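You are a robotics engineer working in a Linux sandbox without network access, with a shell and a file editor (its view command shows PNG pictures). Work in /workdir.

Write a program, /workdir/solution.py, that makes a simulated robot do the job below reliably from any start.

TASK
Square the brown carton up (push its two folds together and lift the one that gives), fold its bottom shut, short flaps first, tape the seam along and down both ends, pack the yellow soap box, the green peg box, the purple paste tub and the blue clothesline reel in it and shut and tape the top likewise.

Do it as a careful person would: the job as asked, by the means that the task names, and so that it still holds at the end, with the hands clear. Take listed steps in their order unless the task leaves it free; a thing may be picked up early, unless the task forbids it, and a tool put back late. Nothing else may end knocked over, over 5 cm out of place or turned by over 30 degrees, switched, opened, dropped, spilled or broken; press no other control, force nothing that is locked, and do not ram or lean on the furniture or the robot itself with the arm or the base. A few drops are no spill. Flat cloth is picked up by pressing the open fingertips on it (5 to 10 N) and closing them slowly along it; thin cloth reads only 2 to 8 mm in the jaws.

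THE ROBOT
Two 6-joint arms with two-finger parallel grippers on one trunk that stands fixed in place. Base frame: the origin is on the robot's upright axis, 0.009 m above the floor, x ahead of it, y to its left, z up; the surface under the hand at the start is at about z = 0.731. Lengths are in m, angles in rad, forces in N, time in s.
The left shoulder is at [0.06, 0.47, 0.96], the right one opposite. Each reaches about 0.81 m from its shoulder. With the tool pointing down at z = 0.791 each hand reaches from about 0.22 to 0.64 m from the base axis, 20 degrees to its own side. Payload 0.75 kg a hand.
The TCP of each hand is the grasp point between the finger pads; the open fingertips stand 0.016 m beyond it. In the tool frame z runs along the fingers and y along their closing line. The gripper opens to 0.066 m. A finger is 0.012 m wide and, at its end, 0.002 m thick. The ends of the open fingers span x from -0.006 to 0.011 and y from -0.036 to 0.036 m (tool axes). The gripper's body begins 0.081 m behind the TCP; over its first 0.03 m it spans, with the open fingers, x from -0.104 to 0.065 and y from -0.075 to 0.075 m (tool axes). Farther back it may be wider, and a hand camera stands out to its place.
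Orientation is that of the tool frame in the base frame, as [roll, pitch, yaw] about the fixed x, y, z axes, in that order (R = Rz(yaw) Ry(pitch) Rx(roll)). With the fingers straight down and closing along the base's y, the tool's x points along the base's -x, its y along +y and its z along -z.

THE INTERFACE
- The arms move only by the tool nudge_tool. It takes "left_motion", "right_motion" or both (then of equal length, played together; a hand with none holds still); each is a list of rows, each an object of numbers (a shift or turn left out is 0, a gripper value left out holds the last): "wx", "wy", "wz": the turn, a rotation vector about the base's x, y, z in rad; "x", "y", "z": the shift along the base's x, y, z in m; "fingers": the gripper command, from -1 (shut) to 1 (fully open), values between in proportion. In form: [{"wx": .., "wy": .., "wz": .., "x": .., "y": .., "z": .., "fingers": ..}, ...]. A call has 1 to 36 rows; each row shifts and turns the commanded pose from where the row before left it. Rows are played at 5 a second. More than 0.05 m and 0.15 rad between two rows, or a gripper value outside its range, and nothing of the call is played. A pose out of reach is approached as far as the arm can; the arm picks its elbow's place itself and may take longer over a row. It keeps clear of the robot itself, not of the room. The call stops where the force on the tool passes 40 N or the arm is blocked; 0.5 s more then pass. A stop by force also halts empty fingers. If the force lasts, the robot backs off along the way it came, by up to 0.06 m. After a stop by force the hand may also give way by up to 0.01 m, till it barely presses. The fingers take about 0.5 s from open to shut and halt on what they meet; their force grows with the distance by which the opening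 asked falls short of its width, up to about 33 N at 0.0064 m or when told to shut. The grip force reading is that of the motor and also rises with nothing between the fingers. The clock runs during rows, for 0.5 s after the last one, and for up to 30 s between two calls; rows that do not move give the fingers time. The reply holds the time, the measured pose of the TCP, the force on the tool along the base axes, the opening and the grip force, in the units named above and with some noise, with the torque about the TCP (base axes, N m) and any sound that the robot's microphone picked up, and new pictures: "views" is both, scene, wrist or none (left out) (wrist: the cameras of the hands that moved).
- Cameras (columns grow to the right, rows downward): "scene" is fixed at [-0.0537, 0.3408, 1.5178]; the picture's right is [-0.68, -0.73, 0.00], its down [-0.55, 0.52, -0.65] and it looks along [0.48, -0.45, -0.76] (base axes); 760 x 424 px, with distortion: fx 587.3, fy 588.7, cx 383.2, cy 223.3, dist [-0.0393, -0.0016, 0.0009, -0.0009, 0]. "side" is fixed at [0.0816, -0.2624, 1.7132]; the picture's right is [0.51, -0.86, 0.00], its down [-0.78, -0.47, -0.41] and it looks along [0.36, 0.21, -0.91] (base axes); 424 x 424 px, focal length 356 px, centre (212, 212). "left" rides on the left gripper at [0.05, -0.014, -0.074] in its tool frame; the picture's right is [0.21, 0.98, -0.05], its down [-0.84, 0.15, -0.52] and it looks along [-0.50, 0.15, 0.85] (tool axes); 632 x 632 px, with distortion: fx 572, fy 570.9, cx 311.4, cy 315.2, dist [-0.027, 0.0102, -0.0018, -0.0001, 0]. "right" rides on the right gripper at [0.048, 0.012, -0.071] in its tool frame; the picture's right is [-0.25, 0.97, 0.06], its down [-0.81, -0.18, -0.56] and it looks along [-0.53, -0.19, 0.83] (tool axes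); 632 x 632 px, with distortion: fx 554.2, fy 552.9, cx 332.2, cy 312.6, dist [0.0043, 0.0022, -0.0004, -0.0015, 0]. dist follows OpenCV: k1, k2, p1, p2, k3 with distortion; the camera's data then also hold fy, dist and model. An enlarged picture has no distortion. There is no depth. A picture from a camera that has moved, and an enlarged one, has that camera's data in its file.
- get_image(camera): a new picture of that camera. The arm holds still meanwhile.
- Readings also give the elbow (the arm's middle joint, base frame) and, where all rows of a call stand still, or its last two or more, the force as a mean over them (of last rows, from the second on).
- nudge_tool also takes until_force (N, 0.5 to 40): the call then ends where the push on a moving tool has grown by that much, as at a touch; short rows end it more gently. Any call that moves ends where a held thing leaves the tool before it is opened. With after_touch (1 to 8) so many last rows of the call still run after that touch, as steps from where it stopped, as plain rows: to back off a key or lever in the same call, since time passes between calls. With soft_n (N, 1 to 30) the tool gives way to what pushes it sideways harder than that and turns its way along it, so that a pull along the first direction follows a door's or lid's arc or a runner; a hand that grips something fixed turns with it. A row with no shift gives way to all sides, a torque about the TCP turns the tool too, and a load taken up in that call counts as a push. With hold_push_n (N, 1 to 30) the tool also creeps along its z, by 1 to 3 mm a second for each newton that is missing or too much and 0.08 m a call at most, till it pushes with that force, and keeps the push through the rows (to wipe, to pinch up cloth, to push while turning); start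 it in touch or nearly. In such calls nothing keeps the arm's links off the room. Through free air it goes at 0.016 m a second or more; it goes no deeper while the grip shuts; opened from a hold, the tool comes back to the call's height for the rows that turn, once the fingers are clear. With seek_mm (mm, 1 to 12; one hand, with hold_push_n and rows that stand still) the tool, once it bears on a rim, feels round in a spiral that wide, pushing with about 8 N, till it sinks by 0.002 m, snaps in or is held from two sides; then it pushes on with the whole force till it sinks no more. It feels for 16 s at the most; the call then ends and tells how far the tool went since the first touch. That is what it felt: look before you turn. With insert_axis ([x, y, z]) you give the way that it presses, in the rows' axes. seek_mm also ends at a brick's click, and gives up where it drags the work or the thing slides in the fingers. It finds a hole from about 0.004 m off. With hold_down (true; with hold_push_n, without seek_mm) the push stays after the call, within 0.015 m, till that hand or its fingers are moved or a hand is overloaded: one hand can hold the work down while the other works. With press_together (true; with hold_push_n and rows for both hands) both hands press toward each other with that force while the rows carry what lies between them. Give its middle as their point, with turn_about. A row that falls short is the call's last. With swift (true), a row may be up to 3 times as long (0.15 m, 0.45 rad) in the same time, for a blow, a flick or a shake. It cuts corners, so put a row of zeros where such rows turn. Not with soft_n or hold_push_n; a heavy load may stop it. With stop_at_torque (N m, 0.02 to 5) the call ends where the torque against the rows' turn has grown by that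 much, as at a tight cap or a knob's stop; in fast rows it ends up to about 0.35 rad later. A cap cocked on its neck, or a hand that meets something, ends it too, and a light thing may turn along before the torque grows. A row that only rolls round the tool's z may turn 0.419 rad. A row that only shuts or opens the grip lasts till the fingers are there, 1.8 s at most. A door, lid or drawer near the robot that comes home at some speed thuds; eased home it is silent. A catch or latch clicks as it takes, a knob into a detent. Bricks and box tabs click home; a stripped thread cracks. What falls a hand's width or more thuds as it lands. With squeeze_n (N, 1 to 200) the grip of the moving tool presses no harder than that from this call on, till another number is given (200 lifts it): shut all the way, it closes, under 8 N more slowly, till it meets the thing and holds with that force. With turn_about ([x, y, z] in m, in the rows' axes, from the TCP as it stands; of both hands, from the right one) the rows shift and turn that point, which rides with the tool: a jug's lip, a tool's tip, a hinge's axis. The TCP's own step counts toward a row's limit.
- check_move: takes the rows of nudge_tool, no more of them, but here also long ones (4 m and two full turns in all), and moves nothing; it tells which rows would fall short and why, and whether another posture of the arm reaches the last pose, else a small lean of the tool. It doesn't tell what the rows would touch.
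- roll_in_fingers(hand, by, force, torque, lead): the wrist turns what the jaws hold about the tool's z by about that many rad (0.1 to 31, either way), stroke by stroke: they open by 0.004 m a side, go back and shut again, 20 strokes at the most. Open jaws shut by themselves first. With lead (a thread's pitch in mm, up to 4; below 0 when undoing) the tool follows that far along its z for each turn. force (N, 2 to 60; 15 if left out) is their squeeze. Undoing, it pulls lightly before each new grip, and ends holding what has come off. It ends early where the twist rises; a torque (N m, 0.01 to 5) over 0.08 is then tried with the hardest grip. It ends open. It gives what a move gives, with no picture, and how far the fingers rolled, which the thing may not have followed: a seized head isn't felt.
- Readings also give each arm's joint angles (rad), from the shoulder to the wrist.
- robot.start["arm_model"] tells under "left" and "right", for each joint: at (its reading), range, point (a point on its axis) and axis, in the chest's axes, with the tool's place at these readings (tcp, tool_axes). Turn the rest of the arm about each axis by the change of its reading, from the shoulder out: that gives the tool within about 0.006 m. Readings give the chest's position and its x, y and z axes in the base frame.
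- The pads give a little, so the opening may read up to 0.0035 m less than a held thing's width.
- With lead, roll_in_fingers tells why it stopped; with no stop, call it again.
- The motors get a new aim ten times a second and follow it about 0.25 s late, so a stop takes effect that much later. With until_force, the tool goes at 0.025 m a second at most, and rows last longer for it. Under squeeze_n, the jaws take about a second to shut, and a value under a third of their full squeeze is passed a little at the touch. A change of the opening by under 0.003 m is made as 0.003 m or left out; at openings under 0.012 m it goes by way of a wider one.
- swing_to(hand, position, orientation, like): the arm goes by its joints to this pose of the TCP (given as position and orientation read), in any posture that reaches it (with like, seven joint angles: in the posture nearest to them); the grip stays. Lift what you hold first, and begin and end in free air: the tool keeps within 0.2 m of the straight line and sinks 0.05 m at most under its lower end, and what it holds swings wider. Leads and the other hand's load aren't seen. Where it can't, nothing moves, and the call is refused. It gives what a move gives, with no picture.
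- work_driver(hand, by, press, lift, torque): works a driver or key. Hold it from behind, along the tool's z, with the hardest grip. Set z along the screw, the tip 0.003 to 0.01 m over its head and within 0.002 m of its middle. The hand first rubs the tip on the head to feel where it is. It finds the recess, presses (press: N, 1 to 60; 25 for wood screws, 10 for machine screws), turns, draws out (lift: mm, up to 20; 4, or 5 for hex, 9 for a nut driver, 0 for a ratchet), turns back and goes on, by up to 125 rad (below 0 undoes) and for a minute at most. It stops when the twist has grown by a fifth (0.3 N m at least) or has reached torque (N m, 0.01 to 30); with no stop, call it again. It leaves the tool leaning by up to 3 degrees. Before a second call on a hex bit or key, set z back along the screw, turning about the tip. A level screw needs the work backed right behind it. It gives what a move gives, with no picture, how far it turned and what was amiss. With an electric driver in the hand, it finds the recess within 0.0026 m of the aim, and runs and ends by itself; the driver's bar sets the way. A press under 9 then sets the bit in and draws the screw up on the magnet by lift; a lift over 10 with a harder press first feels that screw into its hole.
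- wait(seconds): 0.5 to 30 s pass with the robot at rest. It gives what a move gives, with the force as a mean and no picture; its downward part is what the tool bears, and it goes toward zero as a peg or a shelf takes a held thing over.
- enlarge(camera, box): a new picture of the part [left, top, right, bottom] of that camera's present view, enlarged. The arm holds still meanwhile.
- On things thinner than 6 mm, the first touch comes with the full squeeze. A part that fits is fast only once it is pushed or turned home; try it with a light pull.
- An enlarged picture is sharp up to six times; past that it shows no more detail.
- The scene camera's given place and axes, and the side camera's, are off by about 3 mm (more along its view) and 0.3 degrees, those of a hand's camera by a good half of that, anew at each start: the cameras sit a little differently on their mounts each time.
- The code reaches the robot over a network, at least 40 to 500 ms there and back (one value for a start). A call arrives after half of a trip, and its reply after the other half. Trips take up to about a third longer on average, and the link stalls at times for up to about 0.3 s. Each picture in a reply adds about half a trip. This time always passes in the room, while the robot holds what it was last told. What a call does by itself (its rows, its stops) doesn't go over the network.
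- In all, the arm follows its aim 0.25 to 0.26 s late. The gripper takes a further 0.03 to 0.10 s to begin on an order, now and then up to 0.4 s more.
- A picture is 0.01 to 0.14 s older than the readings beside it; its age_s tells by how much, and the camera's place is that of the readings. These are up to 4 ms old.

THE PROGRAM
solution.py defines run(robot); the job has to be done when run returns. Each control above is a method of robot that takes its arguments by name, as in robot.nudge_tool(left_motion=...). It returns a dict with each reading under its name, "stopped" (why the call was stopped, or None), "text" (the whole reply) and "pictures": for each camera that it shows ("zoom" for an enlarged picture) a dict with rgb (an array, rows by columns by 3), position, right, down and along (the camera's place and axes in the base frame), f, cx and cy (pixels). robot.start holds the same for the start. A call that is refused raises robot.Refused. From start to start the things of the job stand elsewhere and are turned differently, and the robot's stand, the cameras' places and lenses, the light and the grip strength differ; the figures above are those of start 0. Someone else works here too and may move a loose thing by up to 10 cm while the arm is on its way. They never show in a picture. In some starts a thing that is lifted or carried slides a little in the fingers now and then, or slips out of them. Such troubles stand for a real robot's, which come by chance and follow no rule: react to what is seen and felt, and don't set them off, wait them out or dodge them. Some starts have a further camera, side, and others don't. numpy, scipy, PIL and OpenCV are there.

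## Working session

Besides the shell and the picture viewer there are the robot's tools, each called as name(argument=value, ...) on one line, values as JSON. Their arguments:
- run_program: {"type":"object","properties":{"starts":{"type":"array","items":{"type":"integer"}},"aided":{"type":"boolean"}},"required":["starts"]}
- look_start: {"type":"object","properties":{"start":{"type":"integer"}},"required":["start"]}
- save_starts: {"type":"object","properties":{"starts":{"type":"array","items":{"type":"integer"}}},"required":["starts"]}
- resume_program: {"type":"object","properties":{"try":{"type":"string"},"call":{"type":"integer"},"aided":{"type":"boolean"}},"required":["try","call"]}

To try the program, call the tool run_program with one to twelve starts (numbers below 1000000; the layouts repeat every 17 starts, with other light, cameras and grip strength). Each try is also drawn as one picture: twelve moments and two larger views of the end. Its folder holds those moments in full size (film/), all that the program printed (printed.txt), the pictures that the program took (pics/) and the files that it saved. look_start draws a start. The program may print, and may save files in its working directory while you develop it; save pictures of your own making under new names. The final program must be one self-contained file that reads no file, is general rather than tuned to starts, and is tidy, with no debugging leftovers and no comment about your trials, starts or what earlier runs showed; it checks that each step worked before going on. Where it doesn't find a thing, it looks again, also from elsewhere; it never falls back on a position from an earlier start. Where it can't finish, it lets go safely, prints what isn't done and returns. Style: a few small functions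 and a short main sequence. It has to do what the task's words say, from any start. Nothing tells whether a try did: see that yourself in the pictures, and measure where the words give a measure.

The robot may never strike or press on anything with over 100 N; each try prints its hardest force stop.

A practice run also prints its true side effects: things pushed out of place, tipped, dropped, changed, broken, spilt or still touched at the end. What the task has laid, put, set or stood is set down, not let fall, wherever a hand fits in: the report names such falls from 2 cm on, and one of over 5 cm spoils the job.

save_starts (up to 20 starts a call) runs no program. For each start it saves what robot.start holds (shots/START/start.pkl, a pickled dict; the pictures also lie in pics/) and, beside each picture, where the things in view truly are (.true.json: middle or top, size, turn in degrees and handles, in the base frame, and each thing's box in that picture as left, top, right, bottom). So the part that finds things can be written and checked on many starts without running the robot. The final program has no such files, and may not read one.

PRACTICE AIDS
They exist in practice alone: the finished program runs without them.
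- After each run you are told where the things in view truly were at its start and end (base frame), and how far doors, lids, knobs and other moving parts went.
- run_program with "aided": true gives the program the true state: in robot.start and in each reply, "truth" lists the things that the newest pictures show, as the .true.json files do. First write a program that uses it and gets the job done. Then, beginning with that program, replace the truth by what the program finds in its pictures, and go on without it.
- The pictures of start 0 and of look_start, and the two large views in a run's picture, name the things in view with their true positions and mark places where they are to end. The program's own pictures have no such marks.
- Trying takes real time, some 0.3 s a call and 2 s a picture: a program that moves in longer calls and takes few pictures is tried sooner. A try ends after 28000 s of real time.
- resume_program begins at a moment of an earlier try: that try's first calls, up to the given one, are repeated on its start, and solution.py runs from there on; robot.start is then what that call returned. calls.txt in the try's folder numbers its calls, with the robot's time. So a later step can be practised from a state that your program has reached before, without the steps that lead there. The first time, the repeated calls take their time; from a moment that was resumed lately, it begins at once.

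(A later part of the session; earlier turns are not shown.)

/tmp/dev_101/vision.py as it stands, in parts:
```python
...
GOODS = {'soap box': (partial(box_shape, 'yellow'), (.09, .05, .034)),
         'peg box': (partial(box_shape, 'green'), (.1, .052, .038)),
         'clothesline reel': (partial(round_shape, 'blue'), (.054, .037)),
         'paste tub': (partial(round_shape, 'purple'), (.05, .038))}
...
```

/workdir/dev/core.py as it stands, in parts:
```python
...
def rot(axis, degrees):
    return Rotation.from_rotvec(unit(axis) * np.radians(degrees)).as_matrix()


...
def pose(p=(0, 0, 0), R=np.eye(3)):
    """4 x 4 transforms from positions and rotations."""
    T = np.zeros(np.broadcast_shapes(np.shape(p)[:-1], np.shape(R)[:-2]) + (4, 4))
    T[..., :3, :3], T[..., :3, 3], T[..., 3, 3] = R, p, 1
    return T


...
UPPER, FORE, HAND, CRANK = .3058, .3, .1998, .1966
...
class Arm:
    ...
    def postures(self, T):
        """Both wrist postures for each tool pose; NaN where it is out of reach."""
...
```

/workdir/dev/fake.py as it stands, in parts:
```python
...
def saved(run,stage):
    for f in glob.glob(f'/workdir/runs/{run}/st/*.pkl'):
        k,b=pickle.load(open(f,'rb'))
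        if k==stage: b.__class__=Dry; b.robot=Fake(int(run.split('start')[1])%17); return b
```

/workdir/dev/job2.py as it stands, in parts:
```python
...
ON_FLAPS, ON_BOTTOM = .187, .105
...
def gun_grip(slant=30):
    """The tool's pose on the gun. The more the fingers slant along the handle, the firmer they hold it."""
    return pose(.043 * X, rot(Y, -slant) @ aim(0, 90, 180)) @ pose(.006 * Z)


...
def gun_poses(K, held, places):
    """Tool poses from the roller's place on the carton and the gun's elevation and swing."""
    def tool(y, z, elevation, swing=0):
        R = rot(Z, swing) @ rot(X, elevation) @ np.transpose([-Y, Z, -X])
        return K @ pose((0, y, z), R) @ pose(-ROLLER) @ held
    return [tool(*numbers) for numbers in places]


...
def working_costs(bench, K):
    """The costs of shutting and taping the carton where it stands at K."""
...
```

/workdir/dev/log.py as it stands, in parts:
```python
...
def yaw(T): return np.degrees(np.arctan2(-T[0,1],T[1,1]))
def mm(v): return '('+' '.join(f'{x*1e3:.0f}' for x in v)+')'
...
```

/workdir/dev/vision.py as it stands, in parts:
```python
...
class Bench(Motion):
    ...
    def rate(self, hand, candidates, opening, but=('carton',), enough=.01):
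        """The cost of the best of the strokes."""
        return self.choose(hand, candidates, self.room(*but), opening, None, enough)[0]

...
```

```bash
cd /workdir && cat dev/job1.py dev/job3.py; cat dev/t37.py; cat dev/fake.py; cat dev/stub
```

```text
from vision import *

# ---------------------------------------------------------------- surveying the table

def bed(carton):
    """The frame on the table amid the wall on which the carton lies; x points away from the robot."""
    return carton.T @ pose(rot(Z, carton.form[0]) @ vec(-.085, 0, -.0505) - .004 * X, rot(Y, 90))


def lying(carton, angle):
    """The pose and form of the lying carton if its walls are opened by the angle."""
    opened = Thing(carton.name, carton_shape, carton.T, np.r_[angle - 90, carton.form[1:]])
    return bed(carton) @ inv(bed(opened)) @ carton.T, opened.form


def survey(bench):
    """Finds the things of the job, and the errors of the arms and cameras."""
    first = list(bench.first.values())
    carton = Thing('carton', carton_shape, pose(SHELF_EDGE + (.17, -.2, -.088), rot(Y, -90)), (-88, 0, 0, 0, 0, 0))
    bench.discover(carton, first, .25, range(-48, 49, 8))
    F = bed(carton)
    bench.table = F[2, 3]
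    board = Thing('board', board_shape, F @ pose((.08, .27, 0)), (.28, .183), [carton])
    leaflet = Thing('leaflet', leaflet_shape, F @ pose((.23, -.06, 0)), (), [carton, board])
    bench.discover(board, first, .15, range(-30, 31, 10))
    bench.discover(leaflet, first, .14, range(-24, 25, 6))
    carton.rivals = [board]
    bench.find('right', carton, .1, range(-24, 25, 8))
    views = []
    for hand, (turn, roll, down, distance) in product(HANDS, ((35, 90, 55, .4), (0, 160, 45, .4), (-35, -90, 55, .4),
                                                              (0, -30, 65, .28), (20, 45, 50, .28), (0, 0, 45, .45))):
        bench.watch(hand, carton, turn, roll, down, distance)
        views.append(bench.view(hand))
    if bench.calibrate(views + [bench.view(camera, carton) for camera in bench.fixed]) < SURE:
        raise Failed('the cameras do not agree on the carton')
    F = bed(carton)
    bench.table = board.T[2, 3] = leaflet.T[2, 3] = F[2, 3]
    gun = Thing('gun', gun_shape, F @ pose((-.05, -.43, .029)))
    bench.find('right', gun, .2, range(-90, 91, 8))
    bench.find('left', board, .03, (-8, 0, 8), (.01, .01))
    views += [bench.view(camera) for camera in bench.first]
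    leaflet.fit(views, ON_TABLE)
    bench.map_table(views)
    carton.rivals, gun.backdrop = [board, gun], [carton, board, leaflet]
    views = bench.views(board)
    for name, (shape, size) in GOODS.items():
        if bench.discover(Thing(name, shape, board.T @ pose(.012 * Z), size), views, .2, range(0, 180, 15)) < SURE:
            bench.find('left', Thing(name, shape, board.T @ pose(.012 * Z), size), .25, range(0, 180, 15))


# ---------------------------------------------------------------- squaring the carton up

def blade(side, down, slant, roll):
    """Shut fingers as a blade along a fold, leaning away from it to the side and slanted toward the robot."""
    return aim(-90 * side, down) @ rot(X, -side * slant) @ rot(Z, roll)


def stop_strokes(F):
    """The left fingertips push the left fold along the table, and later make way for the rising wall."""
    def stroke(x, down, slant, roll, rise):
        way = [(vec(x, y, z + abs(slant) * 1e-4), down) for y, z in ((.131, .05), (.131, .018), (.131, .004), (.107, .004), (.114, .006))]
        way += [((x, .108, .006) + rot(X, -a) @ (0, -rise * part, .006), min(down, 138 - a)) for a, part in ((70, .5), (80, 1), (90, 1))]
        return [F @ tip_at(p, blade(1, lean, slant, roll)) for p, lean in way + [((x, .155, .07), 48), ((x, .29, .13), 48)]]
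    return [(30 * rise - 15 * x + abs(slant) / 60 + (70 - down) / 32, stroke(x, down, slant, roll, rise))
            for x, down, slant, roll, rise in product((0, -.035, -.06), (70, 62, 54), (0, 15, -15, 30, 42), (-90, 90), (.01, .035))]


def lift_strokes(F, angle):
    """The right fingertips feel the table, take the right fold and, lying in its groove, lead it up and over."""
    def stroke(x, down, slant, roll):
        def fold(a):
            return vec(x, -.132, .0095 if a else .0053 + (down - 60) * 1.2e-4) - .171 * rot(X, -max(a, angle)) @ Y
        way = [(vec(x, -.303, z), down) for z in (.05, .012, .004 + slant * 1e-4)]
        way += [(fold(0), down), (fold(14), down), (fold(14), 48)]
        way += [(fold(a), np.interp(a, (40, 90), (48, 70))) for a in range(20, 131, 10)]
        return [F @ tip_at(p, blade(-1, lean, slant, roll)) for p, lean in way]
    return [(abs(x) * 30 + slant / 30 + (down - 60) / 14, stroke(x, down, slant, roll))
            for x, down, slant, roll in product((0, -.03, .03), (60, 67, 74, 82), (0, 15, 30), (90, -90))]


def make_room(bench, carton):
    """Slides the flat carton under a fingertip to where both hands get at its folds."""
    def costs(_):
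        yield max(bench.crowding(Thing('carton', carton_shape, *lying(carton, angle)), .012, .06) for angle in (2, 12, 30, 130))
        yield bench.rate('left', stop_strokes(bed(carton)), 0, ('carton', 'table'), .015)
        yield bench.rate('right', lift_strokes(bed(carton), 2), 0, ('carton', 'table'), .012)

    F = bed(carton)
    places = [(10 * np.hypot(x, y) + abs(turn) / 20 + 1.5 * any((x, y, turn)),
               pose((x, y, 0)) @ F @ pose(R=rot(Z, turn)) @ inv(F) @ carton.T)
              for x, y, turn in product((0, -.012, .012, -.03, .03, -.06, .06), np.arange(-3, 4) * .02, (0, -9, 9, -18, 18))]
    goal, spots = bench.best_place(carton, places, costs), place(inv(carton.T) @ F, [(0, .04, .011), (0, -.21, .011)])
    for _ in range(4):
        offs = norm(place(goal - carton.T, spots), axis=1)
        if offs.max() < .009:
            return
        bench.drag('right', carton, spots[offs.argmax()], place(goal, spots[offs.argmax()]), 6)


def open_walls(bench, carton, higher):
    """Pushes the folds together, lifts the right one and holds the walls beyond square till they will stay square."""
    def squeeze(angle, force, share=1.):
        push = F[:3, :3] @ rot(X, -angle) @ vec(force * skew, force, min(angle / 20, 4))
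        return dict(left=-share * push * (1, 1, 0) - 5 * Z * (angle == 0), right=push)

    for _ in range(3):
        F = bed(carton)
        stop = bench.go('left', stop_strokes(F), 0, ('carton', 'table'), .012)
        lift = bench.go('right', lift_strokes(F, carton.form[0] + 90), 0, ('carton', 'table'), .012)
        if bench.look(carton) < .004:
            break
    skew = place(stop[2] - lift[2], .016 * Z) @ F[:3, 0] / .41
    bench.follow(dict(left=stop[1:2], right=lift[1:2]), 2)
    bench.follow(dict(left=stop[2:3], right=lift[2:3]), 2, .02, -10 * Z)
    stop = list(pose(-np.clip(bench.lag('left'), -.004, .004) * Z) @ stop)
    lift = list(pose((higher - bench.lag('right')) * Z) @ lift)
    print('felt', 1e3 * bench.lag('left')[2:], 1e3 * bench.lag('right')[2:], end=' ')  # dev
    bench.move(dict(right=lift[3:4]), push=dict(right=NONE))
    bench.settle('right')
    bench.follow(dict(left=stop[3:4] * 2), 6, .03, -2.5 * Z)
    bench.note('pushed')  # dev
    bench.move(dict(left=stop[4:5], right=[bench.tool('right')]), .03, push=squeeze(0, 8))
    bench.move(dict(right=lift[4:6]), .05)
    bench.press(squeeze(0, 16))
    bench.note('16N')  # dev
    bench.move(dict(left=stop[4:5], right=lift[6:9]), .05, push=squeeze(40, 14))
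    bench.note('40')  # dev
    bench.move(dict(left=stop[4:5], right=lift[9:11]), .05, push=squeeze(60, 16, .5))
    bench.move(dict(left=stop[5:8], right=lift[11:14]), .05, push=squeeze(90, 16, 0))
    bench.move(dict(left=stop[8:]))
    bench.note('90')  # dev
    bench.move(dict(right=lift[14:]), .05, push=dict(right=-8 * Z))
    bench.rest(60)
    bench.move(dict(right=lift[16:13:-1]), .05, push=dict(right=-5 * Z))
    bench.move(dict(right=[pose(.04 * Z) @ lift[13]]), .02, push=dict(right=NONE))


def see_lying(bench, carton):
    """Sees where the lying carton is and how far it is open."""
    def fitted(angle):
        carton.T, carton.form = guesses[angle]
        spread = (.02, .02, .01, 0, 0, .1, 8 * (angle > 2))
        return bench.discover(carton, views, .12, (-8, 0, 8)) and carton.fit(views, spread), carton.T, carton.form

    guesses = {angle: lying(carton, angle) for angle in (2, 10, 35, 60, 90)}
    carton.T, carton.form = guesses[90]
    bench.watch('left', carton, -35, down=35)
    views = bench.views(carton, False)
    _, carton.T, carton.form = max(map(fitted, guesses), key=lambda seen: seen[0])
    if carton.form[0] < -83:
        fitted(2)
    bench.show(carton, 'square')  # dev


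def square_up(bench):
    carton = bench.things['carton']
    for higher in (0, -.002, .002):
        if carton.form[0] < -83:
            make_room(bench, carton)
        open_walls(bench, carton, higher)
        see_lying(bench, carton)
        if abs(carton.form[0]) < 12:
            return
    raise Failed('the carton does not stay square')
from job2 import *

# ---------------------------------------------------------------- packing

SLOTS = {'soap box': (-.048, .066), 'peg box': (.042, .06), 'paste tub': (.042, -.022), 'clothesline reel': (-.048, -.016)}


def grip_on(turn, tilt, pitch):
    """A grip across a good, in its frame: turned, tilted toward one finger and pitched about the closing line."""
    R = rot(Z, turn) @ rot(X, tilt) @ rot(Y, pitch) @ aim(0, 90)
    return tip_at(.008 * R[:, 2] * (1, 1, 0) + max(.015, .004 + .033 * abs(R[2, 1])) * Z, R)


def down_to(T, height=.07):
    return [pose(height * Z) @ T, T]


def turns_of(good):
    return range(0, 360, 180 if len(good.form) == 3 else 30)


def slot_of(bench, good):
    """Where a good is let go; it leans toward the middle, since only there the hand fits in."""
    x, y = SLOTS[good.name]
    return bench.things['carton'].T @ pose((x, y, -.085), rot(Y, -555 * x) @ rot(Z, 90))


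def packing_grips(bench, good):
    """The grips, with their costs, with which the right hand best reaches into the carton."""
    blocks = bench.room('carton', *GOODS) + list(bench.things['carton'].blocks(False))
    rated = [(abs(pitch) / 30 + bench.choose('right', [(0, down_to(slot_of(bench, good) @ grip_on(turn, 0, pitch), .21))],
                                             blocks, good.form[-2] + .012, None, .008)[0], turn, pitch)
             for turn, pitch in product((0, 180), (0, -15, 15, -22, 22))]
    return [(cost, grip_on(turn, 0, pitch)) for (cost, _, pitch), turn in product(sorted(rated)[:4], turns_of(good))]


def ground(bench, T):
    """The height of the board, of the carton's bottom or of the table under T."""
    return bench.table + max(height * (block_distance(level(T, bench.table)[:3, 3], bench.things[name].blocks()) < .004)
                             for name, height in (('board', .012), ('carton', .009)))


def is_packed(bench, good):
    corners = place(inv(bench.things['carton'].T), good.corners())
    return (np.abs(corners.mean(0)[:2]) < (.075, .11)).all() and corners[:, 2].max() < -.005


def find_good(bench, good):
    """Looks for a good that may have fallen, also onto its side, with the nearer hand first."""
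    def fitted(sizes):
        good.T, good.form = last, form[sizes]
        bench.discover(good, views, .3, range(0, 180, 15))
        good.T = level(good.T, ground(bench, good.T))
        return good.fit(views, ON_TABLE), good.T, good.form

    last, form = level(good.T, bench.table + .006), good.form
    faces = ([0, 1, 2], [0, 2, 1]) if 'box' in good.name else ([0, 1], [0, 1, 0])
    for (turn, down), hand in product(((0, 70), (35, 50)), HANDS[::1 if last[1, 3] > 0 else -1]):
        bench.watch(hand, good, turn, down=down)
        views = bench.views(good, False)
        sure, good.T, good.form = max(map(fitted, faces), key=lambda seen: seen[0])
        bench.show(good, f'found {sure:.2f}')  # dev
        if sure > SURE:
            return
        good.T, good.form = last, form
    raise Failed(f'the {good.name} is not to be seen')


def pick(bench, hand, good, grips):
    """Takes a good with the best of the grips."""
    stroke = bench.approach(hand, good, lambda: [(cost, down_to(good.T @ grip)) for cost, grip in grips], .066)
    good.home, good.astray = level(good.T, ground(bench, good.T)), True
    low = good.home @ inv(good.T) @ stroke[1]
    if not bench.follow({hand: [pose(.03 * Z) @ low, low, low]}, 2, .05) or norm(bench.lag(hand)) > .012:
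        raise Failed(f'the fingers do not get round the {good.name}')
    bench.grip({hand: 0}, squeeze_n=10)
    if abs(bench.width(hand) - good.form[-2]) > .01:
        raise Failed(f'the {good.name} is not between the fingers')
    bench.carry(hand, good, .1)
    bench.move({hand: stroke[:1]}, .08, push={hand: NONE})
    bench.check_grip(good)


def set_down(bench, good, T, height, turns=(0,)):
    """Lowers the held good from a height to the pose T and lets go."""
    hand, blocks = good.hand, bench.room('carton', *GOODS) + list(bench.things['carton'].blocks(False))
    strokes = [(0, down_to(T @ pose(R=rot(Z, turn)) @ good.grip, height)) for turn in turns]
    stroke = bench.choose(hand, strokes, blocks, bench.width(hand), None, .008)[1]
    if stroke is None:
        raise Failed(f'the {hand} hand cannot set the {good.name} down')
    goal = bench.go(hand, [(0, stroke)], enough=-1)[1] @ inv(good.grip)
    low = goal @ bench.check_grip(good)
    bench.follow({hand: [pose(z * Z) @ low for z in np.linspace(height, 0, int(height / .05) + 2)] + [low]}, 2, .08)
    bench.press({hand: NONE})
    bench.release(good, bench.width(hand) + .012, T[2, 3])
    bench.move({hand: [low @ pose(-.025 * Z), pose(height * Z) @ low @ pose(-.01 * Z)]}, .08)


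def fetching_grips(good):
    return [(abs(tilt) / 6 + abs(pitch) / 30, grip_on(turn, tilt, pitch))
            for turn, tilt, pitch in product(turns_of(good), (0, 12, -12, 22, -22), range(-45, 46, 15))]


def grip_cost(bench, hand, good, grips, T):
    """The cost of the best of the grips if the good stands at T."""
    return bench.rate(hand, [(cost, down_to(T @ grip)) for cost, grip in grips], .066, (good.name,), .003)


def hand_over(bench, good):
    """The left hand sets a good down where the right one can take it."""
    def costs(T):
        raised = T[2, 3] > bench.table
        yield bench.crowding(good, .008, but=('board',) * int(raised)) + 1000 * raised * block_distance(good.corners()[::2], board).max()
        yield grip_cost(bench, 'right', good, right_grips, T)
        yield grip_cost(bench, 'left', good, left_grips, T)

    def rated(grips, T):
        return sorted([(grip_cost(bench, 'left', good, [grip], T), grip[1]) for grip in grips], key=lambda g: g[0])

    board = list(bench.things['board'].blocks())
    left_grips, right_grips = rated(fetching_grips(good), good.T)[:8], packing_grips(bench, good)
    spot = bench.best_place(good, [(3 * np.hypot(x - .35, y), pose((x, y, bench.table + z), rot(Z, yaw))) for x, y, z, yaw in product(
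        np.arange(.28, .5, .04), np.arange(-.08, .13, .04), (0, .012), range(0, 360, 30))], costs)
    pick(bench, 'left', good, rated(left_grips, spot)[:1])
    set_down(bench, good, spot, .07)
    bench.watch('left', bench.things['carton'], 20, down=45, distance=.55)


def draw_near(bench, good):
    """Slides a good that is hard to take toward the left arm, after setting aside what is in its way."""
    def hard():
        print('   hard', good.name[:4], round(grip_cost(bench, 'left', good, fetching_grips(good), good.T), 1))  # dev
        return grip_cost(bench, 'left', good, fetching_grips(good), good.T) > 4

    for _ in range(3):
        middle, way = place(good.T, .018 * Z), .048 * unit((bench.arms['left'].shoulder - good.T[:3, 3]) * (1, 1, 0))
        for other in map(bench.things.get, GOODS):
            if other is not good and block_distance(middle + way, other.blocks()) < .04 and hard():
                hand_over(bench, other)
        if not hard():
            return
        bench.drag('left', good, place(inv(good.T), middle - way), middle + .2 * way, 0)


def put_in(bench, good):
    grips = packing_grips(bench, good)
    if grip_cost(bench, 'right', good, grips, good.T) > grips[0][0] + 1.5:
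        draw_near(bench, good)
        hand_over(bench, good)
    pick(bench, 'right', good, grips)
    see_carton(bench)
    set_down(bench, good, slot_of(bench, good), .21, turns_of(good))
    good.T = level(good.T, bench.table + .009)
    bench.watch('right', good, down=80, distance=.38)
    bench.look(good, spread=(.02, .02, .003, .05, .05, .1))
    bench.inside()  # dev


def pack(name, bench):
    """A good counts as astray from when it is first touched till it is seen in the carton."""
    for good in map(bench.things.get, GOODS):
        if good.astray:
            find_good(bench, good)
    good = bench.things[name]
    if not is_packed(bench, good):
        good.astray = True
        put_in(bench, good)
    if not is_packed(bench, good):
        raise Failed(f'the {name} is not in the carton')
    good.astray = False


# ---------------------------------------------------------------- the job

STEPS = [('finding the things', survey), ('squaring the carton up', square_up), ('standing it bottom up', stand_up),
         ('folding the bottom shut', fold_shut), ('taping the bottom', tape_bottom), ('turning the carton upright', turn_over),
         *[(f'packing the {name}', partial(pack, name)) for name in SLOTS],
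         ('folding the top shut', fold_shut), ('taping the top', tape_top)]


def let_go(bench):
    """Sets down what is held where it came from, and draws the hands back unless they hold the seam."""
    for thing in filter(lambda t: t.hand, bench.things.values()):
        with suppress(Failed):
            bench.press({thing.hand: NONE})
            bench.grip({thing.hand: 0})
            if thing.name in GOODS:
                bench.check_grip(thing)
                set_down(bench, thing, thing.home, .07)
            else:
                put_gun(bench, thing.home)
        if thing.hand and bench.width(thing.hand) < .012:
            bench.release(thing, .02, thing.home[2, 3])
    for arm in filter(lambda a: not a.holds_seam, bench.arms.values()):
        with suppress(Failed):
            if not arm.mass:
                bench.grip({arm.name: min(bench.width(arm.name) + .015, .066)}, squeeze_n=200)
            if gap(arm.balls(arm.q), bench.room()) < .02:
                bench.leave(arm.name, pose(), .02 * Z - .06 * arm.tool()[:3, 2])


def attempt(bench, step, tries=5):
    """Does a step, and again if it did not work; gives what went wrong at the last try, or None."""
    for _ in range(tries):
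        try:
            return step(bench)
        except (Failed, bench.robot.Refused) as error:
            trouble = error
            bench.failed(error)  # dev
            let_go(bench)
    return trouble


def run(robot):
    bench = Bench(robot)
    for i, (_, step) in enumerate(STEPS):
        trouble = attempt(bench, step)
        if trouble:
            bench.arms['left'].holds_seam = False
            let_go(bench)
            print(f'Stopped because {trouble}. Not done:', '; '.join(words for words, _ in STEPS[i:]))
            return
from fake import *
from t11 import info
from job3 import *
for s in sys.argv[1:]:
  for st in (4,11):
    b=saved('098_start'+s,st)
    if not b: continue
    K=b.things['carton'].T; H=gun_grip(34); o=[]
    def on(h,c): r=Bench.onward(b,h,c); o.append(f"#{[i for i,x in enumerate(c) if x[1] is r][0]}:{b.choose(h,c,b.room('carton'),enough=.01,from_here=True)[0]:.1f}"); return r
    def go(h,c,*a,**k):
        if 'other' in k and len(c)>100: x=b.choose(h,c,b.room('carton'),.066,k['other'],.025); o.append(f"steady{np.unravel_index([i for i,y in enumerate(c) if y[1] is x[1]][0],(4,3,3,3))[0]}:{x[0]:.1f}")
        return Bench.go(b,h,c,*a,**k)
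    b.onward,b.go=on,go; out=sys.stdout; sys.stdout=open('/dev/null','w')
    try: take_gun(b); run_tape(b)
    except Failed as e: o.append(str(e))
    sys.stdout=out; print(s,st,mm(K[:2,3]),round(yaw(K)),*o)
"""kinematic stand-in for the robot, and a Bench that knows the truth"""
from log import *
class Fake:
    class Refused(Exception): pass
    def __init__(s,n):
        s.n=n; s.start=pickle.load(open(f'/workdir/shots/{n}/start.pkl','rb')); s.a={h:Arm(h) for h in HANDS}
        for h,a in s.a.items(): q=np.delete(s.start[h+'_joint angles'],2)*a.signs; a.q=q-a.droop(q); a.sent=a.tool()
        s.r=dict(s.start,text='',stopped=None)
GUNS={1:(302,101,55),2:(347,110,-28),3:(318,108,42),6:(327,143,-30),8:(315,132,0),9:(350,165,-55),10:(350,170,0),14:(320,88,20),15:(333,128,45),16:(325,132,-3)}
class Dry(Log):
    def __init__(s,robot):
        Log.__init__(s,robot); n=robot.n%17; T=pickle.load(open('/workdir/dev/layouts.pkl','rb'))[n]; c=T['brown carton']; s.table=zt=c['foot_top_z'][0]
        F=pose((*c['centre'][:2],zt),rot(Z,c['yaw']+90)); at=lambda t,z,turn=0: pose((*t['centre'][:2],z),rot(Z,t['yaw']+turn))
        add=lambda *a: s.things.update({a[0]:Thing(*a)})
        add('carton',carton_shape,F@pose((-.0505,-.085,.007),rot(Y,-90)),(-88,0,0,0,0,0))
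        t=T.get('goods board',dict(centre=(.53,.18),yaw=85,size=(.19,.28))); add('board',board_shape,at(t,zt,90),t['size'][1::-1])
        t=T.get('carton leaflet'); add('leaflet',leaflet_shape,at(t,zt,(t['yaw']+180)%180-90-t['yaw'])@pose(-.0965*X) if t else F@pose((.21,-.08,0)))
        t=T.get('red tape gun')
        if t: add('gun',gun_shape,pose(t['handles'][0],rot(Z,t['yaw'])))
        else: u,v,a=GUNS[n]; add('gun',gun_shape,pose((.05+(263-v)/333,(155-u)/333,zt+.029),rot(Z,a))@pose((-.125,-.025,0)))
        for k,(shape,size) in GOODS.items():
            t=T.get(NAMES[k]) or dict(centre=place(s.things['board'].T,(-.1,.05,0)),yaw=0,size=size); add(k,shape,at(t,zt+.012),t['size'][-len(size):])
        s.walls=[block(F,(-1,-1.2,-1),(1,min(-.74,place(inv(F),s.things['gun'].corners())[:,1].min()-.15),2))]
        s.edge=cv2.convexHull(np.float32(np.vstack([t.corners() for t in s.things.values()]+[place(F,[(0,-.8,0),(.5,-.8,0),(.5,.3,0),(-.13,.3,0)])])[:,:2]))
    def joints(s,h): return Log.joints(s,h) if s.arms[h].q is None else s.arms[h].q
    def width(s,h): return s.arms[h].opening or (.022 if s.tool(h)[1,3]<-.35 else .052)
    def call(s,name,**k): s.heard='rip'; return s.robot.r
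    def views(s,t,*a):
        for h in s.things.values():
            if h.hand: h.T=s.measured(h.hand)@inv(h.grip)
        return []
    def look(s,*a,**k): return 0
    def find(s,*a,**k): pass
    def note(s,*a): pass
    def inside(s,*a): pass
    def roller(s,*a): pass
    def show(s,*a): pass
Thing.fit=lambda *a,**k: 1
import job2; job2.check_tape=lambda b: b.watch('right',b.things['carton'])
Thing.search=lambda *a,**k: 1
Thing.fit=lambda t,*a,**k: (len(a)>3 and a[3](np.zeros(6))) or 1-(abs(t.form[0])/999 if len(t.form) else 0)
def saved(run,stage):
    for f in glob.glob(f'/workdir/runs/{run}/st/*.pkl'):
        k,b=pickle.load(open(f,'rb'))
        if k==stage: b.__class__=Dry; b.robot=Fake(int(run.split('start')[1])%17); return b
#!/bin/bash
# stub LAST TRIES : dev solution.py
cat > /workdir/solution.py <<F
import sys; sys.path.insert(0,'/workdir/dev')
from log import main
import job3
def run(robot): main(robot,job3.STEPS,${1:-None},${2:-3},${3:-0})
F
```

```bash
cd /workdir && cat dev/log.py; sed -n 275,310p dev/vision.py; cat dev/d; cat dev/w; cat dev/l
```

```text
"""debug wrapper round Bench"""
import traceback,sys,pickle,os,glob,copy
from vis import *
np.set_printoptions(precision=3,suppress=True,linewidth=220)
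NAMES={'soap box':'yellow soap box','peg box':'green peg box','paste tub':'purple paste tub','clothesline reel':'blue clothesline reel','gun':'red tape gun','board':'goods board','leaflet':'carton leaflet'}
def yaw(T): return np.degrees(np.arctan2(-T[0,1],T[1,1]))
def mm(v): return '('+' '.join(f'{x*1e3:.0f}' for x in v)+')'
def deg(v): return mm(np.degrees(v)/1e3)
_fit=Thing.fit
def fit(t,views,*a,**k): t.before=(t.T,t.form,t.grip,a[:2]); t.q=_fit(t,views,*a,**k); LAST[:]=views; return t.q
VERB=0; DUMP=1; os.makedirs('/tmp/dump',exist_ok=True); Arm.holds_seam=property(lambda a:a.__dict__.get('hs',a.push[2]==-10),lambda a,v:a.__dict__.update(hs=v)); Thing.astray=False; Thing.hand=Thing.grip=Thing.home=Thing.backdrop=None; View.blocks={}; Thing.fit=fit; LAST=[]
class Log(Bench):
    heard=''
    def __init__(s,robot):
        s.n=s.moved=0; s.T={}; s.tiles=[]; s.upd(robot.start); Bench.__init__(s,robot)
    def upd(s,r):
        for t in r.get('truth') or []: s.T[t.get('name','carton leaflet')]=dict(t,n=s.n)
    def call(s,name,**k):
        r=Bench.call(s,name,**k); s.n+=1; s.upd(r)
        if name not in('get_image','enlarge'): s.moved=s.n
        known=('stops so far','t:','left_','right_','chest','left joints allow','right joints allow')
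        ex=[l for l in r['text'].split('\n') if l and not l.startswith(known)] if name not in('get_image','enlarge') else []
        if ex: print(f'[{s.n}]',' / '.join(e.split('; the commanded')[0][:150] for e in ex).replace('heard: ',''),end=' ' if len(ex)==1 and 'heard' in ex[0] else '\n')
        return r
    def err(s,name):
        th=s.things[name]; t=s.T.get(NAMES.get(name,'brown carton'))
        if not t: return '?'
        if name=='carton': K,f=s.true_carton(); return mm(th.T[:3,3]-K[:3,3])+f" r{deg(rotvec(th.T[:3,:3]@K[:3,:3].T))} "+' '.join(f'{a:.0f}/{b:.0f}' for a,b in zip(th.form,f))
        if name=='gun': a,b=th.T[:3,3]-t['handles'][0],place(th.T,(.0935,.0167,0))-t['centre']; return mm(a)+mm(a+(b-a)*2.5)
        c=np.vstack(sum(th.shape(*th.form).values(),[])); p=place(th.T,(c.min(0)+c.max(0))/2)
        return mm(p-t['centre'])+f" {(yaw(th.T)-t['yaw']+45)%90-45:.0f} "+(mm(np.sort(np.ptp(c,axis=0))-np.sort(t['size'])) if len(th.form) else '')
    def true_carton(s):
        nm=max(t['n'] for k,t in s.T.items() if k.startswith('brown'))
        T={k[13:]:t for k,t in s.T.items() if k.startswith('brown') and t['n']>=s.moved}
        a=s.a=next((180-T[k]['now'] if k[0]=='b' else T[k]['now'] for k in('back wall','left wall','right wall') if k in T),getattr(s,'a',2))
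        d=.17*vec(0,-np.cos(np.radians(a)),np.sin(np.radians(a))); mid=dict(front=-d/2,back=d/2,left=.12*Y,right=-.12*Y); A=[];B=[]
        for w,c in mid.items():
            for e,sg in(('top',1),('bottom',-1)):
                k=f'{w} {e} flap'
                if k in T: A.append(c+X*sg*(.0505 if w in('front','back') else .0465)); B.append(T[k]['pivot'])
        if '' in T: A.append(-d/2-.002*Z); B.append(T['']['centre'])
        if len(A)<3: return np.eye(4),np.zeros(5)
        A=np.array(A);B=np.array(B); R=Rotation.align_vectors(B-B.mean(0),A-A.mean(0))[0].as_matrix(); M=pose(B.mean(0)-R@A.mean(0),R)
        up=R[2,0]>.7; K=M@pose(R=rot(Y,90 if up else -90))@pose(.0505*Z)
        return K,[(a-90)*(-1 if up else 1)]+[T.get(f"{w} {'top' if up else 'bottom'} flap",{}).get('now',np.nan) for w in (('front','left','back','right') if up else ('back','left','front','right'))]
    def note(s,tag=''):
        s.call('get_image',camera=s.fixed[-1]); K,f=s.true_carton()
        print('  ',s.n,tag,mm(place(K,-.0505*Z)),f'y{yaw(K):.0f} t{deg(np.arcsin(K[2,:2]))}',*[f'{a:.0f}' for a in f],'lag',*[mm(rot(Z,-yaw(K))@s.lag(h)) for h in HANDS])
    def go(s,hand,c,*a,**k):
        r=Bench.go(s,hand,c,*a,**k)
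        if VERB>0: i=[i for i,x in enumerate(c) if x[1] is r][0]; print('  ',s.n,'go',hand,i,'of',len(c),f'{c[i][0]:.1f}',deg(s.arms[hand].q))
        return r
    def play(s,paths,*a,**k):
        r=Bench.play(s,paths,*a,**k)
        if VERB==3:
            if s.things['gun'].hand and s.arms['right'].push.any() and hasattr(s,'H') and place(inv(s.things['carton'].T)@s.tool('right')@inv(s.H),ROLLER)[1]>.11:
                s.roller(s.things['carton'].T); s.gunnote(); a=s.arms['right']; print('gaps',gap(a.balls(s.joints('right')),[],s.other('right')),gap(a.balls(s.joints('right')),s.room('carton')))
                sheet([overlay(v,[s.things['gun']],size=380,tag=f'{s.n} {v.camera}') for v in s.views(s.things['gun'])],3,f'g{s.n}.jpg')
        elif VERB>1 and 'gun' in s.things and s.things['gun'].hand: s.gunnote()
        elif VERB>1 and a and a[0] is not None: s.note(' '.join(h[0]+mm(s.force(h)/1e3) for h in paths))
        return r
    def gunnote(s):
        s.call('get_image',camera='right'); t=s.T['red tape gun']; H=s.measured('right'); h,c=place(inv(H),t['handles'][0]),place(inv(H),t['centre']); d=c-h; e=np.array(t['centre'])-t['handles'][0]
        print('  ',s.n,f"al{np.degrees(np.arctan2(d[2],d[0])):.0f} tw{np.degrees(np.arcsin(-d[1]/norm(d)))-10:.0f} el{np.degrees(np.arcsin(-e[2]/norm(e))):.0f} h{mm(h)} F{s.reply['right_finger_force']:.0f} w{s.width('right')*1e3:.1f}",mm(s.force('right')/1e3),'lag',mm(s.lag('right')),f"s{s.arms['right'].strain(s.arms['right'].q):.2f}")
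    def true_gun(s):
        from scipy.optimize import least_squares
        t=s.T['red tape gun']; G=s.measured('right')@inv(s.things['gun'].grip)
        def res(v):
            T=G@twist(v); y=np.radians(t['yaw'])
            return np.r_[(T[:3,3]-t['handles'][0])/3e-4,(place(T,(.0936,.0165,0))-t['centre'])/3e-4,(np.degrees(np.arccos(T[2,2]))-t['tilt'])/.3,(T[1,0]*np.cos(y)-T[0,0]*np.sin(y))/(.001+.005*norm(T[:2,0])),v[3]/.15]
        return G@twist(least_squares(res,np.zeros(6),x_scale=.01).x)
    def wrist_force(s,hand='right'):
        a=s.arms[hand]; p=a.tool(a.q+1e-5*np.eye(7,6))[:,:3]@np.r_[a.push_at,1]; J=(p[:6]-p[6])/1e-5
        return a.push+np.linalg.lstsq(np.vstack([J*(SOFTNESS/FRICTION)[:,None],np.eye(3)/30]),np.r_[(a.q-s.joints(hand))/FRICTION,NONE],rcond=None)[0]
    def roller(s,K):
        s.call('get_image',camera=s.fixed[-1]); s.call('get_image',camera='right'); K=s.true_carton()[0]; W=s.true_gun(); G=inv(K)@W; N=inv(K)@s.measured('right')@inv(s.H); H=inv(W)@s.measured('right'); d=np.degrees
        print('  ',s.n,'roller',mm(place(N,ROLLER)),'true',mm(place(G,ROLLER)),f"e{d(np.arctan2(-G[2,0],-G[1,0])):.0f} sw{d(-G[1,2]):.0f} ln{d(G[2,2]):.0f} a{d(np.arctan2(H[0,2],-H[2,2])):.0f} tw{d(H[0,1]*np.sign(H[1,1])):.0f} rl{d(H[2,1]*np.sign(H[1,1])):.0f} w{s.width('right')*1e3:.1f} F{np.round(s.wrist_force()@K[:3,:3],1)}")
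    def rolled(s,last):
        if last or VERB==-1: s.roller(0)
    def inside(s):
        K=s.true_carton()[0]; print('  ',*[k[:4]+mm(p)+f"t{t['tilt']}" for k in GOODS for t in [s.T[NAMES[k]]] for p in [place(inv(K),t['centre'])] if abs(p[1])<.13])
    def show(s,thing,tag):
        sheet([overlay(v,[thing],size=380,tag=f'{s.n} {v.camera}') for v in LAST[-4:]],4,f'look{s.n}.jpg')
        r=s.robot,s.first,s.reply; s.robot=s.first=None; s.reply={k:v for k,v in s.reply.items() if k!='pictures'}; DUMP and pickle.dump((s,thing,LAST),open(f'/tmp/dump/{os.path.basename(os.getcwd())}_{s.n}.pkl','wb')); s.robot,s.first,s.reply=r
        print('  ',s.n,tag,thing.name[:6],f'q{thing.q:.2f}',mm(thing.T[:2,3])+f'{yaw(thing.T):.0f}','err',s.err(thing.name))
    def look(s,thing,*a,**k):
        try: return Bench.look(s,thing,*a,**k)
        finally: s.show(thing,'look')
    def check_grip(s,thing,*a,**k):
        s.H=H=Bench.check_grip(s,thing,*a,**k); s.show(thing,f'held{mm(H[:3,3])}a{np.degrees(np.arctan2(H[0,2],-H[2,2])):.0f} w{s.width(thing.hand)*1e3:.0f}'); return H
    def failed(s,e):
        for f in (sys.stdout,s.out): print('!!',s.n,e,[f'{f.name}:{f.lineno}' for f in traceback.extract_tb(e.__traceback__)[1:]],file=f)
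    def save(s,stage):
        r=s.robot; s.robot=None; os.makedirs('st',exist_ok=True); pickle.dump((stage,s),open('st/'+'_'.join(f'{v:.4f}' for v in key(s.reply))+'.pkl','wb')); s.robot=r
def key(r): return np.r_[r['left_position'],r['right_position']]
def main(robot,stages,last=None,tries=3,verb=0):
    global VERB; VERB=verb
    from job3 import attempt
    out=sys.stdout; sys.stdout=open('log.txt','w',1); Log.out=out
    first=0
    if robot.start['t']>1:
        f=[f for f in sorted(glob.glob('/workdir/runs/*/st/*_*_*.pkl')) if np.abs(vec(*os.path.basename(f)[:-4].split('_'))-key(robot.start)).max()<.002][-1]; first,b=pickle.load(open(f,'rb')); b.robot=robot
    else: b=Log(robot)
    for i,(words,step) in list(enumerate(stages))[first:last]:
        if attempt(b,step,tries): print('FAILED',b.n,words); print('FAILED',b.n,words,file=out); return
        b.save(i+1); print(f'== {b.n} done:',words)
        if i==0: print('  ',*[k[:3]+b.err(k)+f'q{t.q:.1f}' for k,t in b.things.items()])
Log.walls=[]
def gun_shape():
    """The origin is amid the handle, x runs toward the roller, and z is up as the gun lies."""
    handle = np.vstack([cuboid((-x, -y, -z), (x + .009, y, z)) for x, y, z in (.0575, .0075, .0135) + .003 * np.eye(3)])
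    strip = np.array([(x, y, z) for x, y in ((.173, .052), (.224, -.04)) for z in (-.0245, .0245)])
    tape = [cylinder(*ROLL[:2], .0547, -.0245, .0245), strip, cylinder(*ROLLER[:2], .0125, -.0245, .0245)]
    return {'red': [handle, *(cylinder(*ROLL[:2], .0365, z, z + .001) for z in (-.0255, .0245))], 'red orange yellow': [handle] + tape}


def board_shape(length, width):
    return {'brown orange yellow green blue purple': [cuboid((-length / 2, -width / 2, 0), (length / 2, width / 2, .012))]}


def leaflet_shape():
    return {'grey brown orange': [np.array([(x, y, z) for x, z in ((0, 0), (.145, .265), (.193, 0)) for y in (-.21, .21)])]}


def box_shape(colour, length, width, height):
    return {colour: [cuboid((-length / 2, -width / 2, 0), (length / 2, width / 2, height))]}


def round_shape(colour, width, height, *lies):
    drum = cylinder(0, 0, width / 2, 0, height)
    return {colour: [drum[:, (0, 2, 1)] + (0, -height / 2, width / 2) if lies else drum]}


GOODS = {'soap box': (partial(box_shape, 'yellow'), (.09, .05, .034)),
         'peg box': (partial(box_shape, 'green'), (.1, .052, .038)),
         'clothesline reel': (partial(round_shape, 'blue'), (.054, .037)),
         'paste tub': (partial(round_shape, 'purple'), (.05, .038))}
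SCREENS = {'gun': [block(pose(), (.052, -.022, -.029), (.155, .039, -.026)),
                   block(pose((.153, .039, 0), rot(Z, -41)), (0, -.014, -.029), (.11, 0, -.026)),
                   block(pose((.153, .039, 0), rot(Z, -41)), (-.01, -.05, -.029), (.065, 0, -.026)),
                   block(pose(), (.088, -.012, -.022), (.162, .062, .022))]}
ROLL, ROLLER = vec(.1265, .026, 0), vec(.234, -.033, 0)
ON_TABLE = (.02, .02, .003, 0, 0, .1)
IN_HAND = (.005, .002, .005, .1, .15, .12)
#!/bin/bash
# d N.. : dry runs in two processes, compact
cd /workdir/dev; a=(); b=(); i=0; for n in "$@"; do if ((i++%2)); then b+=($n); else a+=($n); fi; done
python3 t6.py ${a[@]} > /tmp/a.txt 2>&1 & python3 t6.py ${b[@]} > /tmp/b.txt 2>&1; wait
cat /tmp/a.txt /tmp/b.txt | grep -v -E "~~|\^\^|^  File|^    [a-z_].*[(=]" | sed -E 's/[0-9]+N-?[0-9]+ //g; s/felt[^a-zA-Z]*//; s/([0-9])\.([] ])/\1\2/g; s/ 0\./ ./g; s/  +/ /g; s/place //; s/\[ /[/g; s/ \]/]/g' | cut -c1-150
#!/usr/bin/env python3
"""w GLOB k : k-th roller line of each taping (0 first wall,1,2 top,3 steady,4 last wall)"""
import sys,glob,re
for d in sorted(glob.glob('/workdir/runs/'+sys.argv[1]+'*')):
    L=open(d+'/log.txt').read().split('\n'); k=None
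    for l in L:
        if 'look gun' in l: k=0
        if 'held' in l and 'gun' in l: h=re.search(r'held(.*w\d+)',l).group(1)
        if k is not None and re.search(r'\dN-?\d|\dN |roller',l):
            if str(k) in sys.argv[2]: print(d[-11:].replace('_start',':'),h,re.sub(r' +',' ',re.sub(r'\[\d+\] ','',l).replace('rip','r').replace('roller','').replace(' true ',''))[:110])
            k+=1
#!/bin/bash
# l RUNGLOB [from] [to] : compact log
cat /workdir/runs/$1*/log.txt | sed 's/\[[0-9]*\] rip/r/g; s/^ *//; s/ look / /; s/-0\b/0/g; s/+0.0/./g' | awk -v a=${2:-0} -v b=${3:-9999} '{if($1~/^[0-9]+$/)n=$1+0; if(n>=a&&n<=b)print}' | cut -c1-170
```

```bash
cd /workdir/dev && sed -i 's/    def width(s,h): return s.arms\[h\].opening or (.022 if s.tool(h)\[1,3\]<-.35 else .052)/    def width(s,h): return s.arms[h].opening or (.022 if s.tool(h)[1,3]<-.35 or s.things["gun"].hand==h else .052)/' fake.py && sed -i 's/    except Failed as e: o.append(str(e))/    except Failed as e: o.append(str(e)+str([f.lineno for f in traceback.extract_tb(e.__traceback__)[1:]]))/' t37.py && time python3 t37.py 26 27 30
```

```text
26 4 (348 -228) 18 #0:0.0 #0:0.0 #3:0.8 steady2:2.3
26 11 (424 -177) 24 #0:0.2 #6:4.9 #6:1.1 steady2:2.3
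27 4 (340 -236) 17 #0:0.0 #0:0.0 #3:0.6 steady3:2.5
27 11 (398 -232) 19 #0:0.0 #6:4.3 #3:0.4 steady3:3.3
30 4 (316 -218) 19 #0:0.0 #0:0.0 #6:0.8 steady1:1.5
30 11 (390 -199) 24 #0:0.0 #6:4.9 #6:1.5 steady2:1.7
real	0m14.175s
user	0m13.154s
sys	0m0.461s
```

```bash
cd /workdir/dev && cat > t38.py <<'E'
from fake import *
from job3 import *
for s in sys.argv[1:]:
  for st in (4,11):
    b=saved('098_start'+s,st)
    if not b: continue
    K=b.things['carton'].T; a=b.arms['right']
    for al in (30,38):
      H=gun_grip(al); print(s,st,al,mm(K[:3,3]),round(yaw(K)))
      for e in (70,80,90,100,112,125):
        o=[]
        for y in (-.1,-.05,0,.05,.112):
            T=gun_poses(K,H,[(y,.0145,e)])[0]; q=a.postures(T)[0]; o.append(f"{norm(T[:3,3]-HAND*T[:3,2]-a.shoulder)*1e3:.0f}/{np.degrees(q[4]):.0f}")
        print('   ',e,*o)
E
python3 t38.py 26
```

```text
26 4 30 (348 -228 926) 18
    70 337/46 356/54 381/60 411/65 453/71
    80 330/35 342/43 362/50 386/56 423/63
    90 323/28 328/32 341/39 360/46 392/53
    100 317/30 315/25 320/27 333/33 359/41
    112 311/41 300/31 296/21 301/18 318/25
    125 306/53 285/44 272/32 267/18 274/6
26 4 38 (348 -228 926) 18
    70 364/54 383/60 407/66 436/70 476/76
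    80 357/44 369/50 387/56 411/61 446/67
    90 350/39 355/41 367/46 385/51 414/56
    100 344/40 342/36 346/36 358/39 381/45
    112 338/49 326/41 322/33 325/28 339/29
    125 333/59 312/51 298/41 291/30 295/18
26 11 30 (424 -177 841) 24
    70 346/26 362/33 384/40 411/46 450/53
    80 341/13 350/21 366/29 388/36 421/43
    90 338/6 340/9 349/17 365/24 393/32
    100 338/16 333/8 335/4 344/11 365/20
    112 342/30 328/22 322/14 323/6 335/6
    125 350/44 328/38 313/31 306/24 308/17
26 11 38 (424 -177 841) 24
    70 371/32 387/39 409/45 435/51 473/58
    80 366/23 375/28 390/35 411/41 444/48
    90 363/19 365/20 373/24 388/29 414/36
    100 363/24 357/18 359/16 367/18 386/23
    112 367/35 353/28 345/20 345/13 355/9
    125 375/47 353/41 337/34 328/26 328/16
```

```bash
cd /workdir && grep -n -A14 "def tape_strokes\|def top_strokes\|def hang_gun" /tmp/dev_101/job2.py | head -70
```

```text
150:def top_strokes(K, held, start=-.09):
151-    way = [(start, .034), (start, .02)] + [(y, .0145) for y in np.linspace(-.065, .117, 9)]
152-    return [(abs(e - 100) / 15, gun_poses(K, held, [(y, z, np.interp(y, (0, .065, .117), (e, 86, 66))) for y, z in way]))
153-            for e in (100, 112, 88)]
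154-
155-
156-def left_end_strokes(K, held):
157-    def stroke(e, swing):
158-        way = ((.134, .02, 50), (.145, -.002, e), (.127, -.002, e), (.127, -.014, e), (.127, -.026, e), (.127, -.039, e),
159-               (.139, -.046, 56), (.165, -.045, 56), (.15, .06, 75))
160-        return gun_poses(K, held, [(*numbers, swing) for numbers in way])
161-    return [((e - 29) / 3 + swing / 1.5, stroke(e, swing)) for e, swing in product((29, 33, 37), (0, 3, 6))]
162-
163-
164-def steady_strokes(K):
--
229:def hang_gun(bench, K):
230-    """Takes the gun to the carton's right end. If its weight has swivelled it, a looser grip lets it swing back."""
231-    hanging, held = gun_poses(K, gun_grip(10), [(-.19, .04, 100)]), gun_grip(36)
232-    bench.go('right', [(a + b, hanging + end + top) for (a, end), (b, top) in product(right_end_strokes(K, held), top_strokes(K, held))])
233-    if hold_gun(bench)[0, 2] > gun_grip(41)[0, 2]:
234-        for squeeze in (12, 200):
235-            bench.grip(dict(right=0), squeeze_n=squeeze)
236-
237-
238-def run_tape(bench):
239-    """Runs the gun up the right end, along the seam and down the left end, while the left hand steadies the carton."""
240-    hang_gun(bench, bench.things['carton'].T)
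241-    K = see_carton(bench)
242-    held = hold_gun(bench)
243-    end = bench.onward('right', right_end_strokes(K, held))
```

```bash
cd /workdir/dev && cat > t38.py <<'E'
from fake import *
from job3 import *
b=saved('098_start26',11); a=b.arms['right']
for k in list(b.things):
    if k in GOODS: del b.things[k]
for yw in (10,20,30):
  print('yaw',yw)
  for y in (-.13,-.17,-.21,-.25,-.29):
    o=[]
    for x in (.33,.37,.41,.45):
        K=pose((x,y,b.table+ON_BOTTOM),rot(Z,yw)); b.things['carton'].T=K
        c=[b.rate('right',f(K,gun_grip(al)),.026,('carton','gun','leaflet','board')) for f,al in ((right_end_strokes,30),(top_strokes,30),(top_strokes,38),(left_end_strokes,34))]
        o.append(' '.join(f'{min(v,99):.1f}' for v in c)+f' ({min(99,sum(list(working_costs(b,K))[3:])):.1f})')
    print(y,' | '.join(o))
E
time python3 t38.py 26; cd ..; for s in 26 27 30; do grep -o "held.*gun" runs/098_start$s/log.txt | sed 's/held([^)]*)//; s/ gun//' | tr '\n' ' '; echo; done
```

```text
yaw 10
-0.13 1.1 0.1 0.1 99.0 (0.3) | 1.8 0.4 0.1 99.0 (0.3) | 1.8 0.9 0.1 99.0 (0.3) | 1.8 0.9 0.3 99.0 (0.3)
-0.17 1.8 0.8 0.1 99.0 (0.4) | 1.8 0.9 0.1 99.0 (0.3) | 1.4 0.9 0.5 99.0 (0.3) | 1.2 0.9 0.7 99.0 (0.3)
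-0.21 1.0 0.9 0.1 7.0 (0.6) | 1.0 0.9 0.1 7.9 (0.4) | 1.0 1.3 0.6 8.5 (0.3) | 1.0 2.4 0.8 12.5 (4.0)
-0.25 1.0 0.9 0.1 1.5 (1.2) | 1.0 2.0 0.1 2.1 (2.2) | 1.0 3.4 0.6 2.8 (8.8) | 1.0 4.1 0.8 4.1 (99.0)
-0.29 0.2 1.3 0.1 0.5 (7.4) | 0.2 3.2 0.1 0.5 (99.0) | 0.2 4.5 0.4 0.5 (99.0) | 0.2 5.2 0.7 0.8 (99.0)
yaw 20
-0.13 1.0 0.9 0.2 99.0 (3.1) | 1.0 0.9 0.7 99.0 (1.1) | 1.0 2.0 0.7 99.0 (1.1) | 1.0 2.9 0.5 99.0 (1.5)
-0.17 1.0 0.9 0.1 6.1 (3.1) | 1.0 2.5 0.7 6.2 (1.1) | 1.0 3.7 0.8 6.5 (1.1) | 1.0 4.2 0.6 7.3 (1.6)
-0.21 0.5 2.5 0.1 0.9 (4.2) | 0.2 4.0 0.5 0.9 (1.5) | 0.2 4.7 0.8 1.2 (1.1) | 0.2 5.1 0.6 1.9 (1.8)
-0.25 0.2 3.2 0.1 0.5 (5.5) | 0.2 4.5 0.2 0.5 (3.3) | 0.2 5.2 0.6 0.1 (6.5) | 0.2 5.3 0.6 0.3 (18.3)
-0.29 0.2 2.8 0.1 0.5 (9.2) | 0.2 4.2 0.1 0.5 (14.5) | 0.2 5.0 0.4 0.1 (99.0) | 0.2 5.3 0.6 0.1 (99.0)
yaw 30
-0.13 1.0 3.6 0.7 4.3 (5.5) | 1.0 4.5 0.8 4.1 (3.1) | 0.6 4.7 0.5 4.1 (3.6) | 0.2 4.4 0.1 4.4 (9.4)
-0.17 0.2 4.3 0.5 0.9 (6.2) | 0.2 5.3 0.7 0.5 (3.7) | 0.2 5.2 0.6 0.5 (4.7) | 0.2 4.8 0.2 0.5 (10.3)
-0.21 0.2 4.5 0.2 0.5 (7.6) | 0.2 5.1 0.5 0.5 (5.4) | 0.2 5.3 0.6 0.5 (3.7) | 0.2 5.1 0.4 0.5 (12.6)
-0.25 0.2 3.9 0.2 0.5 (8.7) | 0.2 4.8 0.2 0.5 (7.4) | 0.2 5.2 0.5 0.5 (7.2) | 0.2 5.6 0.4 0.5 (99.0)
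-0.29 0.2 3.1 0.2 0.5 (13.1) | 0.2 4.6 0.2 0.5 (16.4) | 0.2 4.6 0.2 0.5 (99.0) | 0.2 3.4 0.2 0.5 (99.0)
a41 w22 a30 w22 a30 w22 a32 w22 a26 w22 a23 w22 a22 w22 a30 w22 a29 w22 a24 w22 a29 w22 a17 w22 
a35 w22 a32 w22 a32 w22 a31 w22 a36 w22 a22 w22 a33 w22 a32 w22 a32 w22 a31 w22 a36 w22 a37 w22 
a44 w22 a28 w22 a29 w22 a25 w22 a22 w23 a31 w22 a47 w22 a31 w22 a29 w22 a29 w22 a32 w22 a20 w22 a19 w22 a28 w22 a31 w22 a30 w22 a31 w22 a30 w22 
real	0m11.215s
user	0m11.262s
sys	0m0.076s
```

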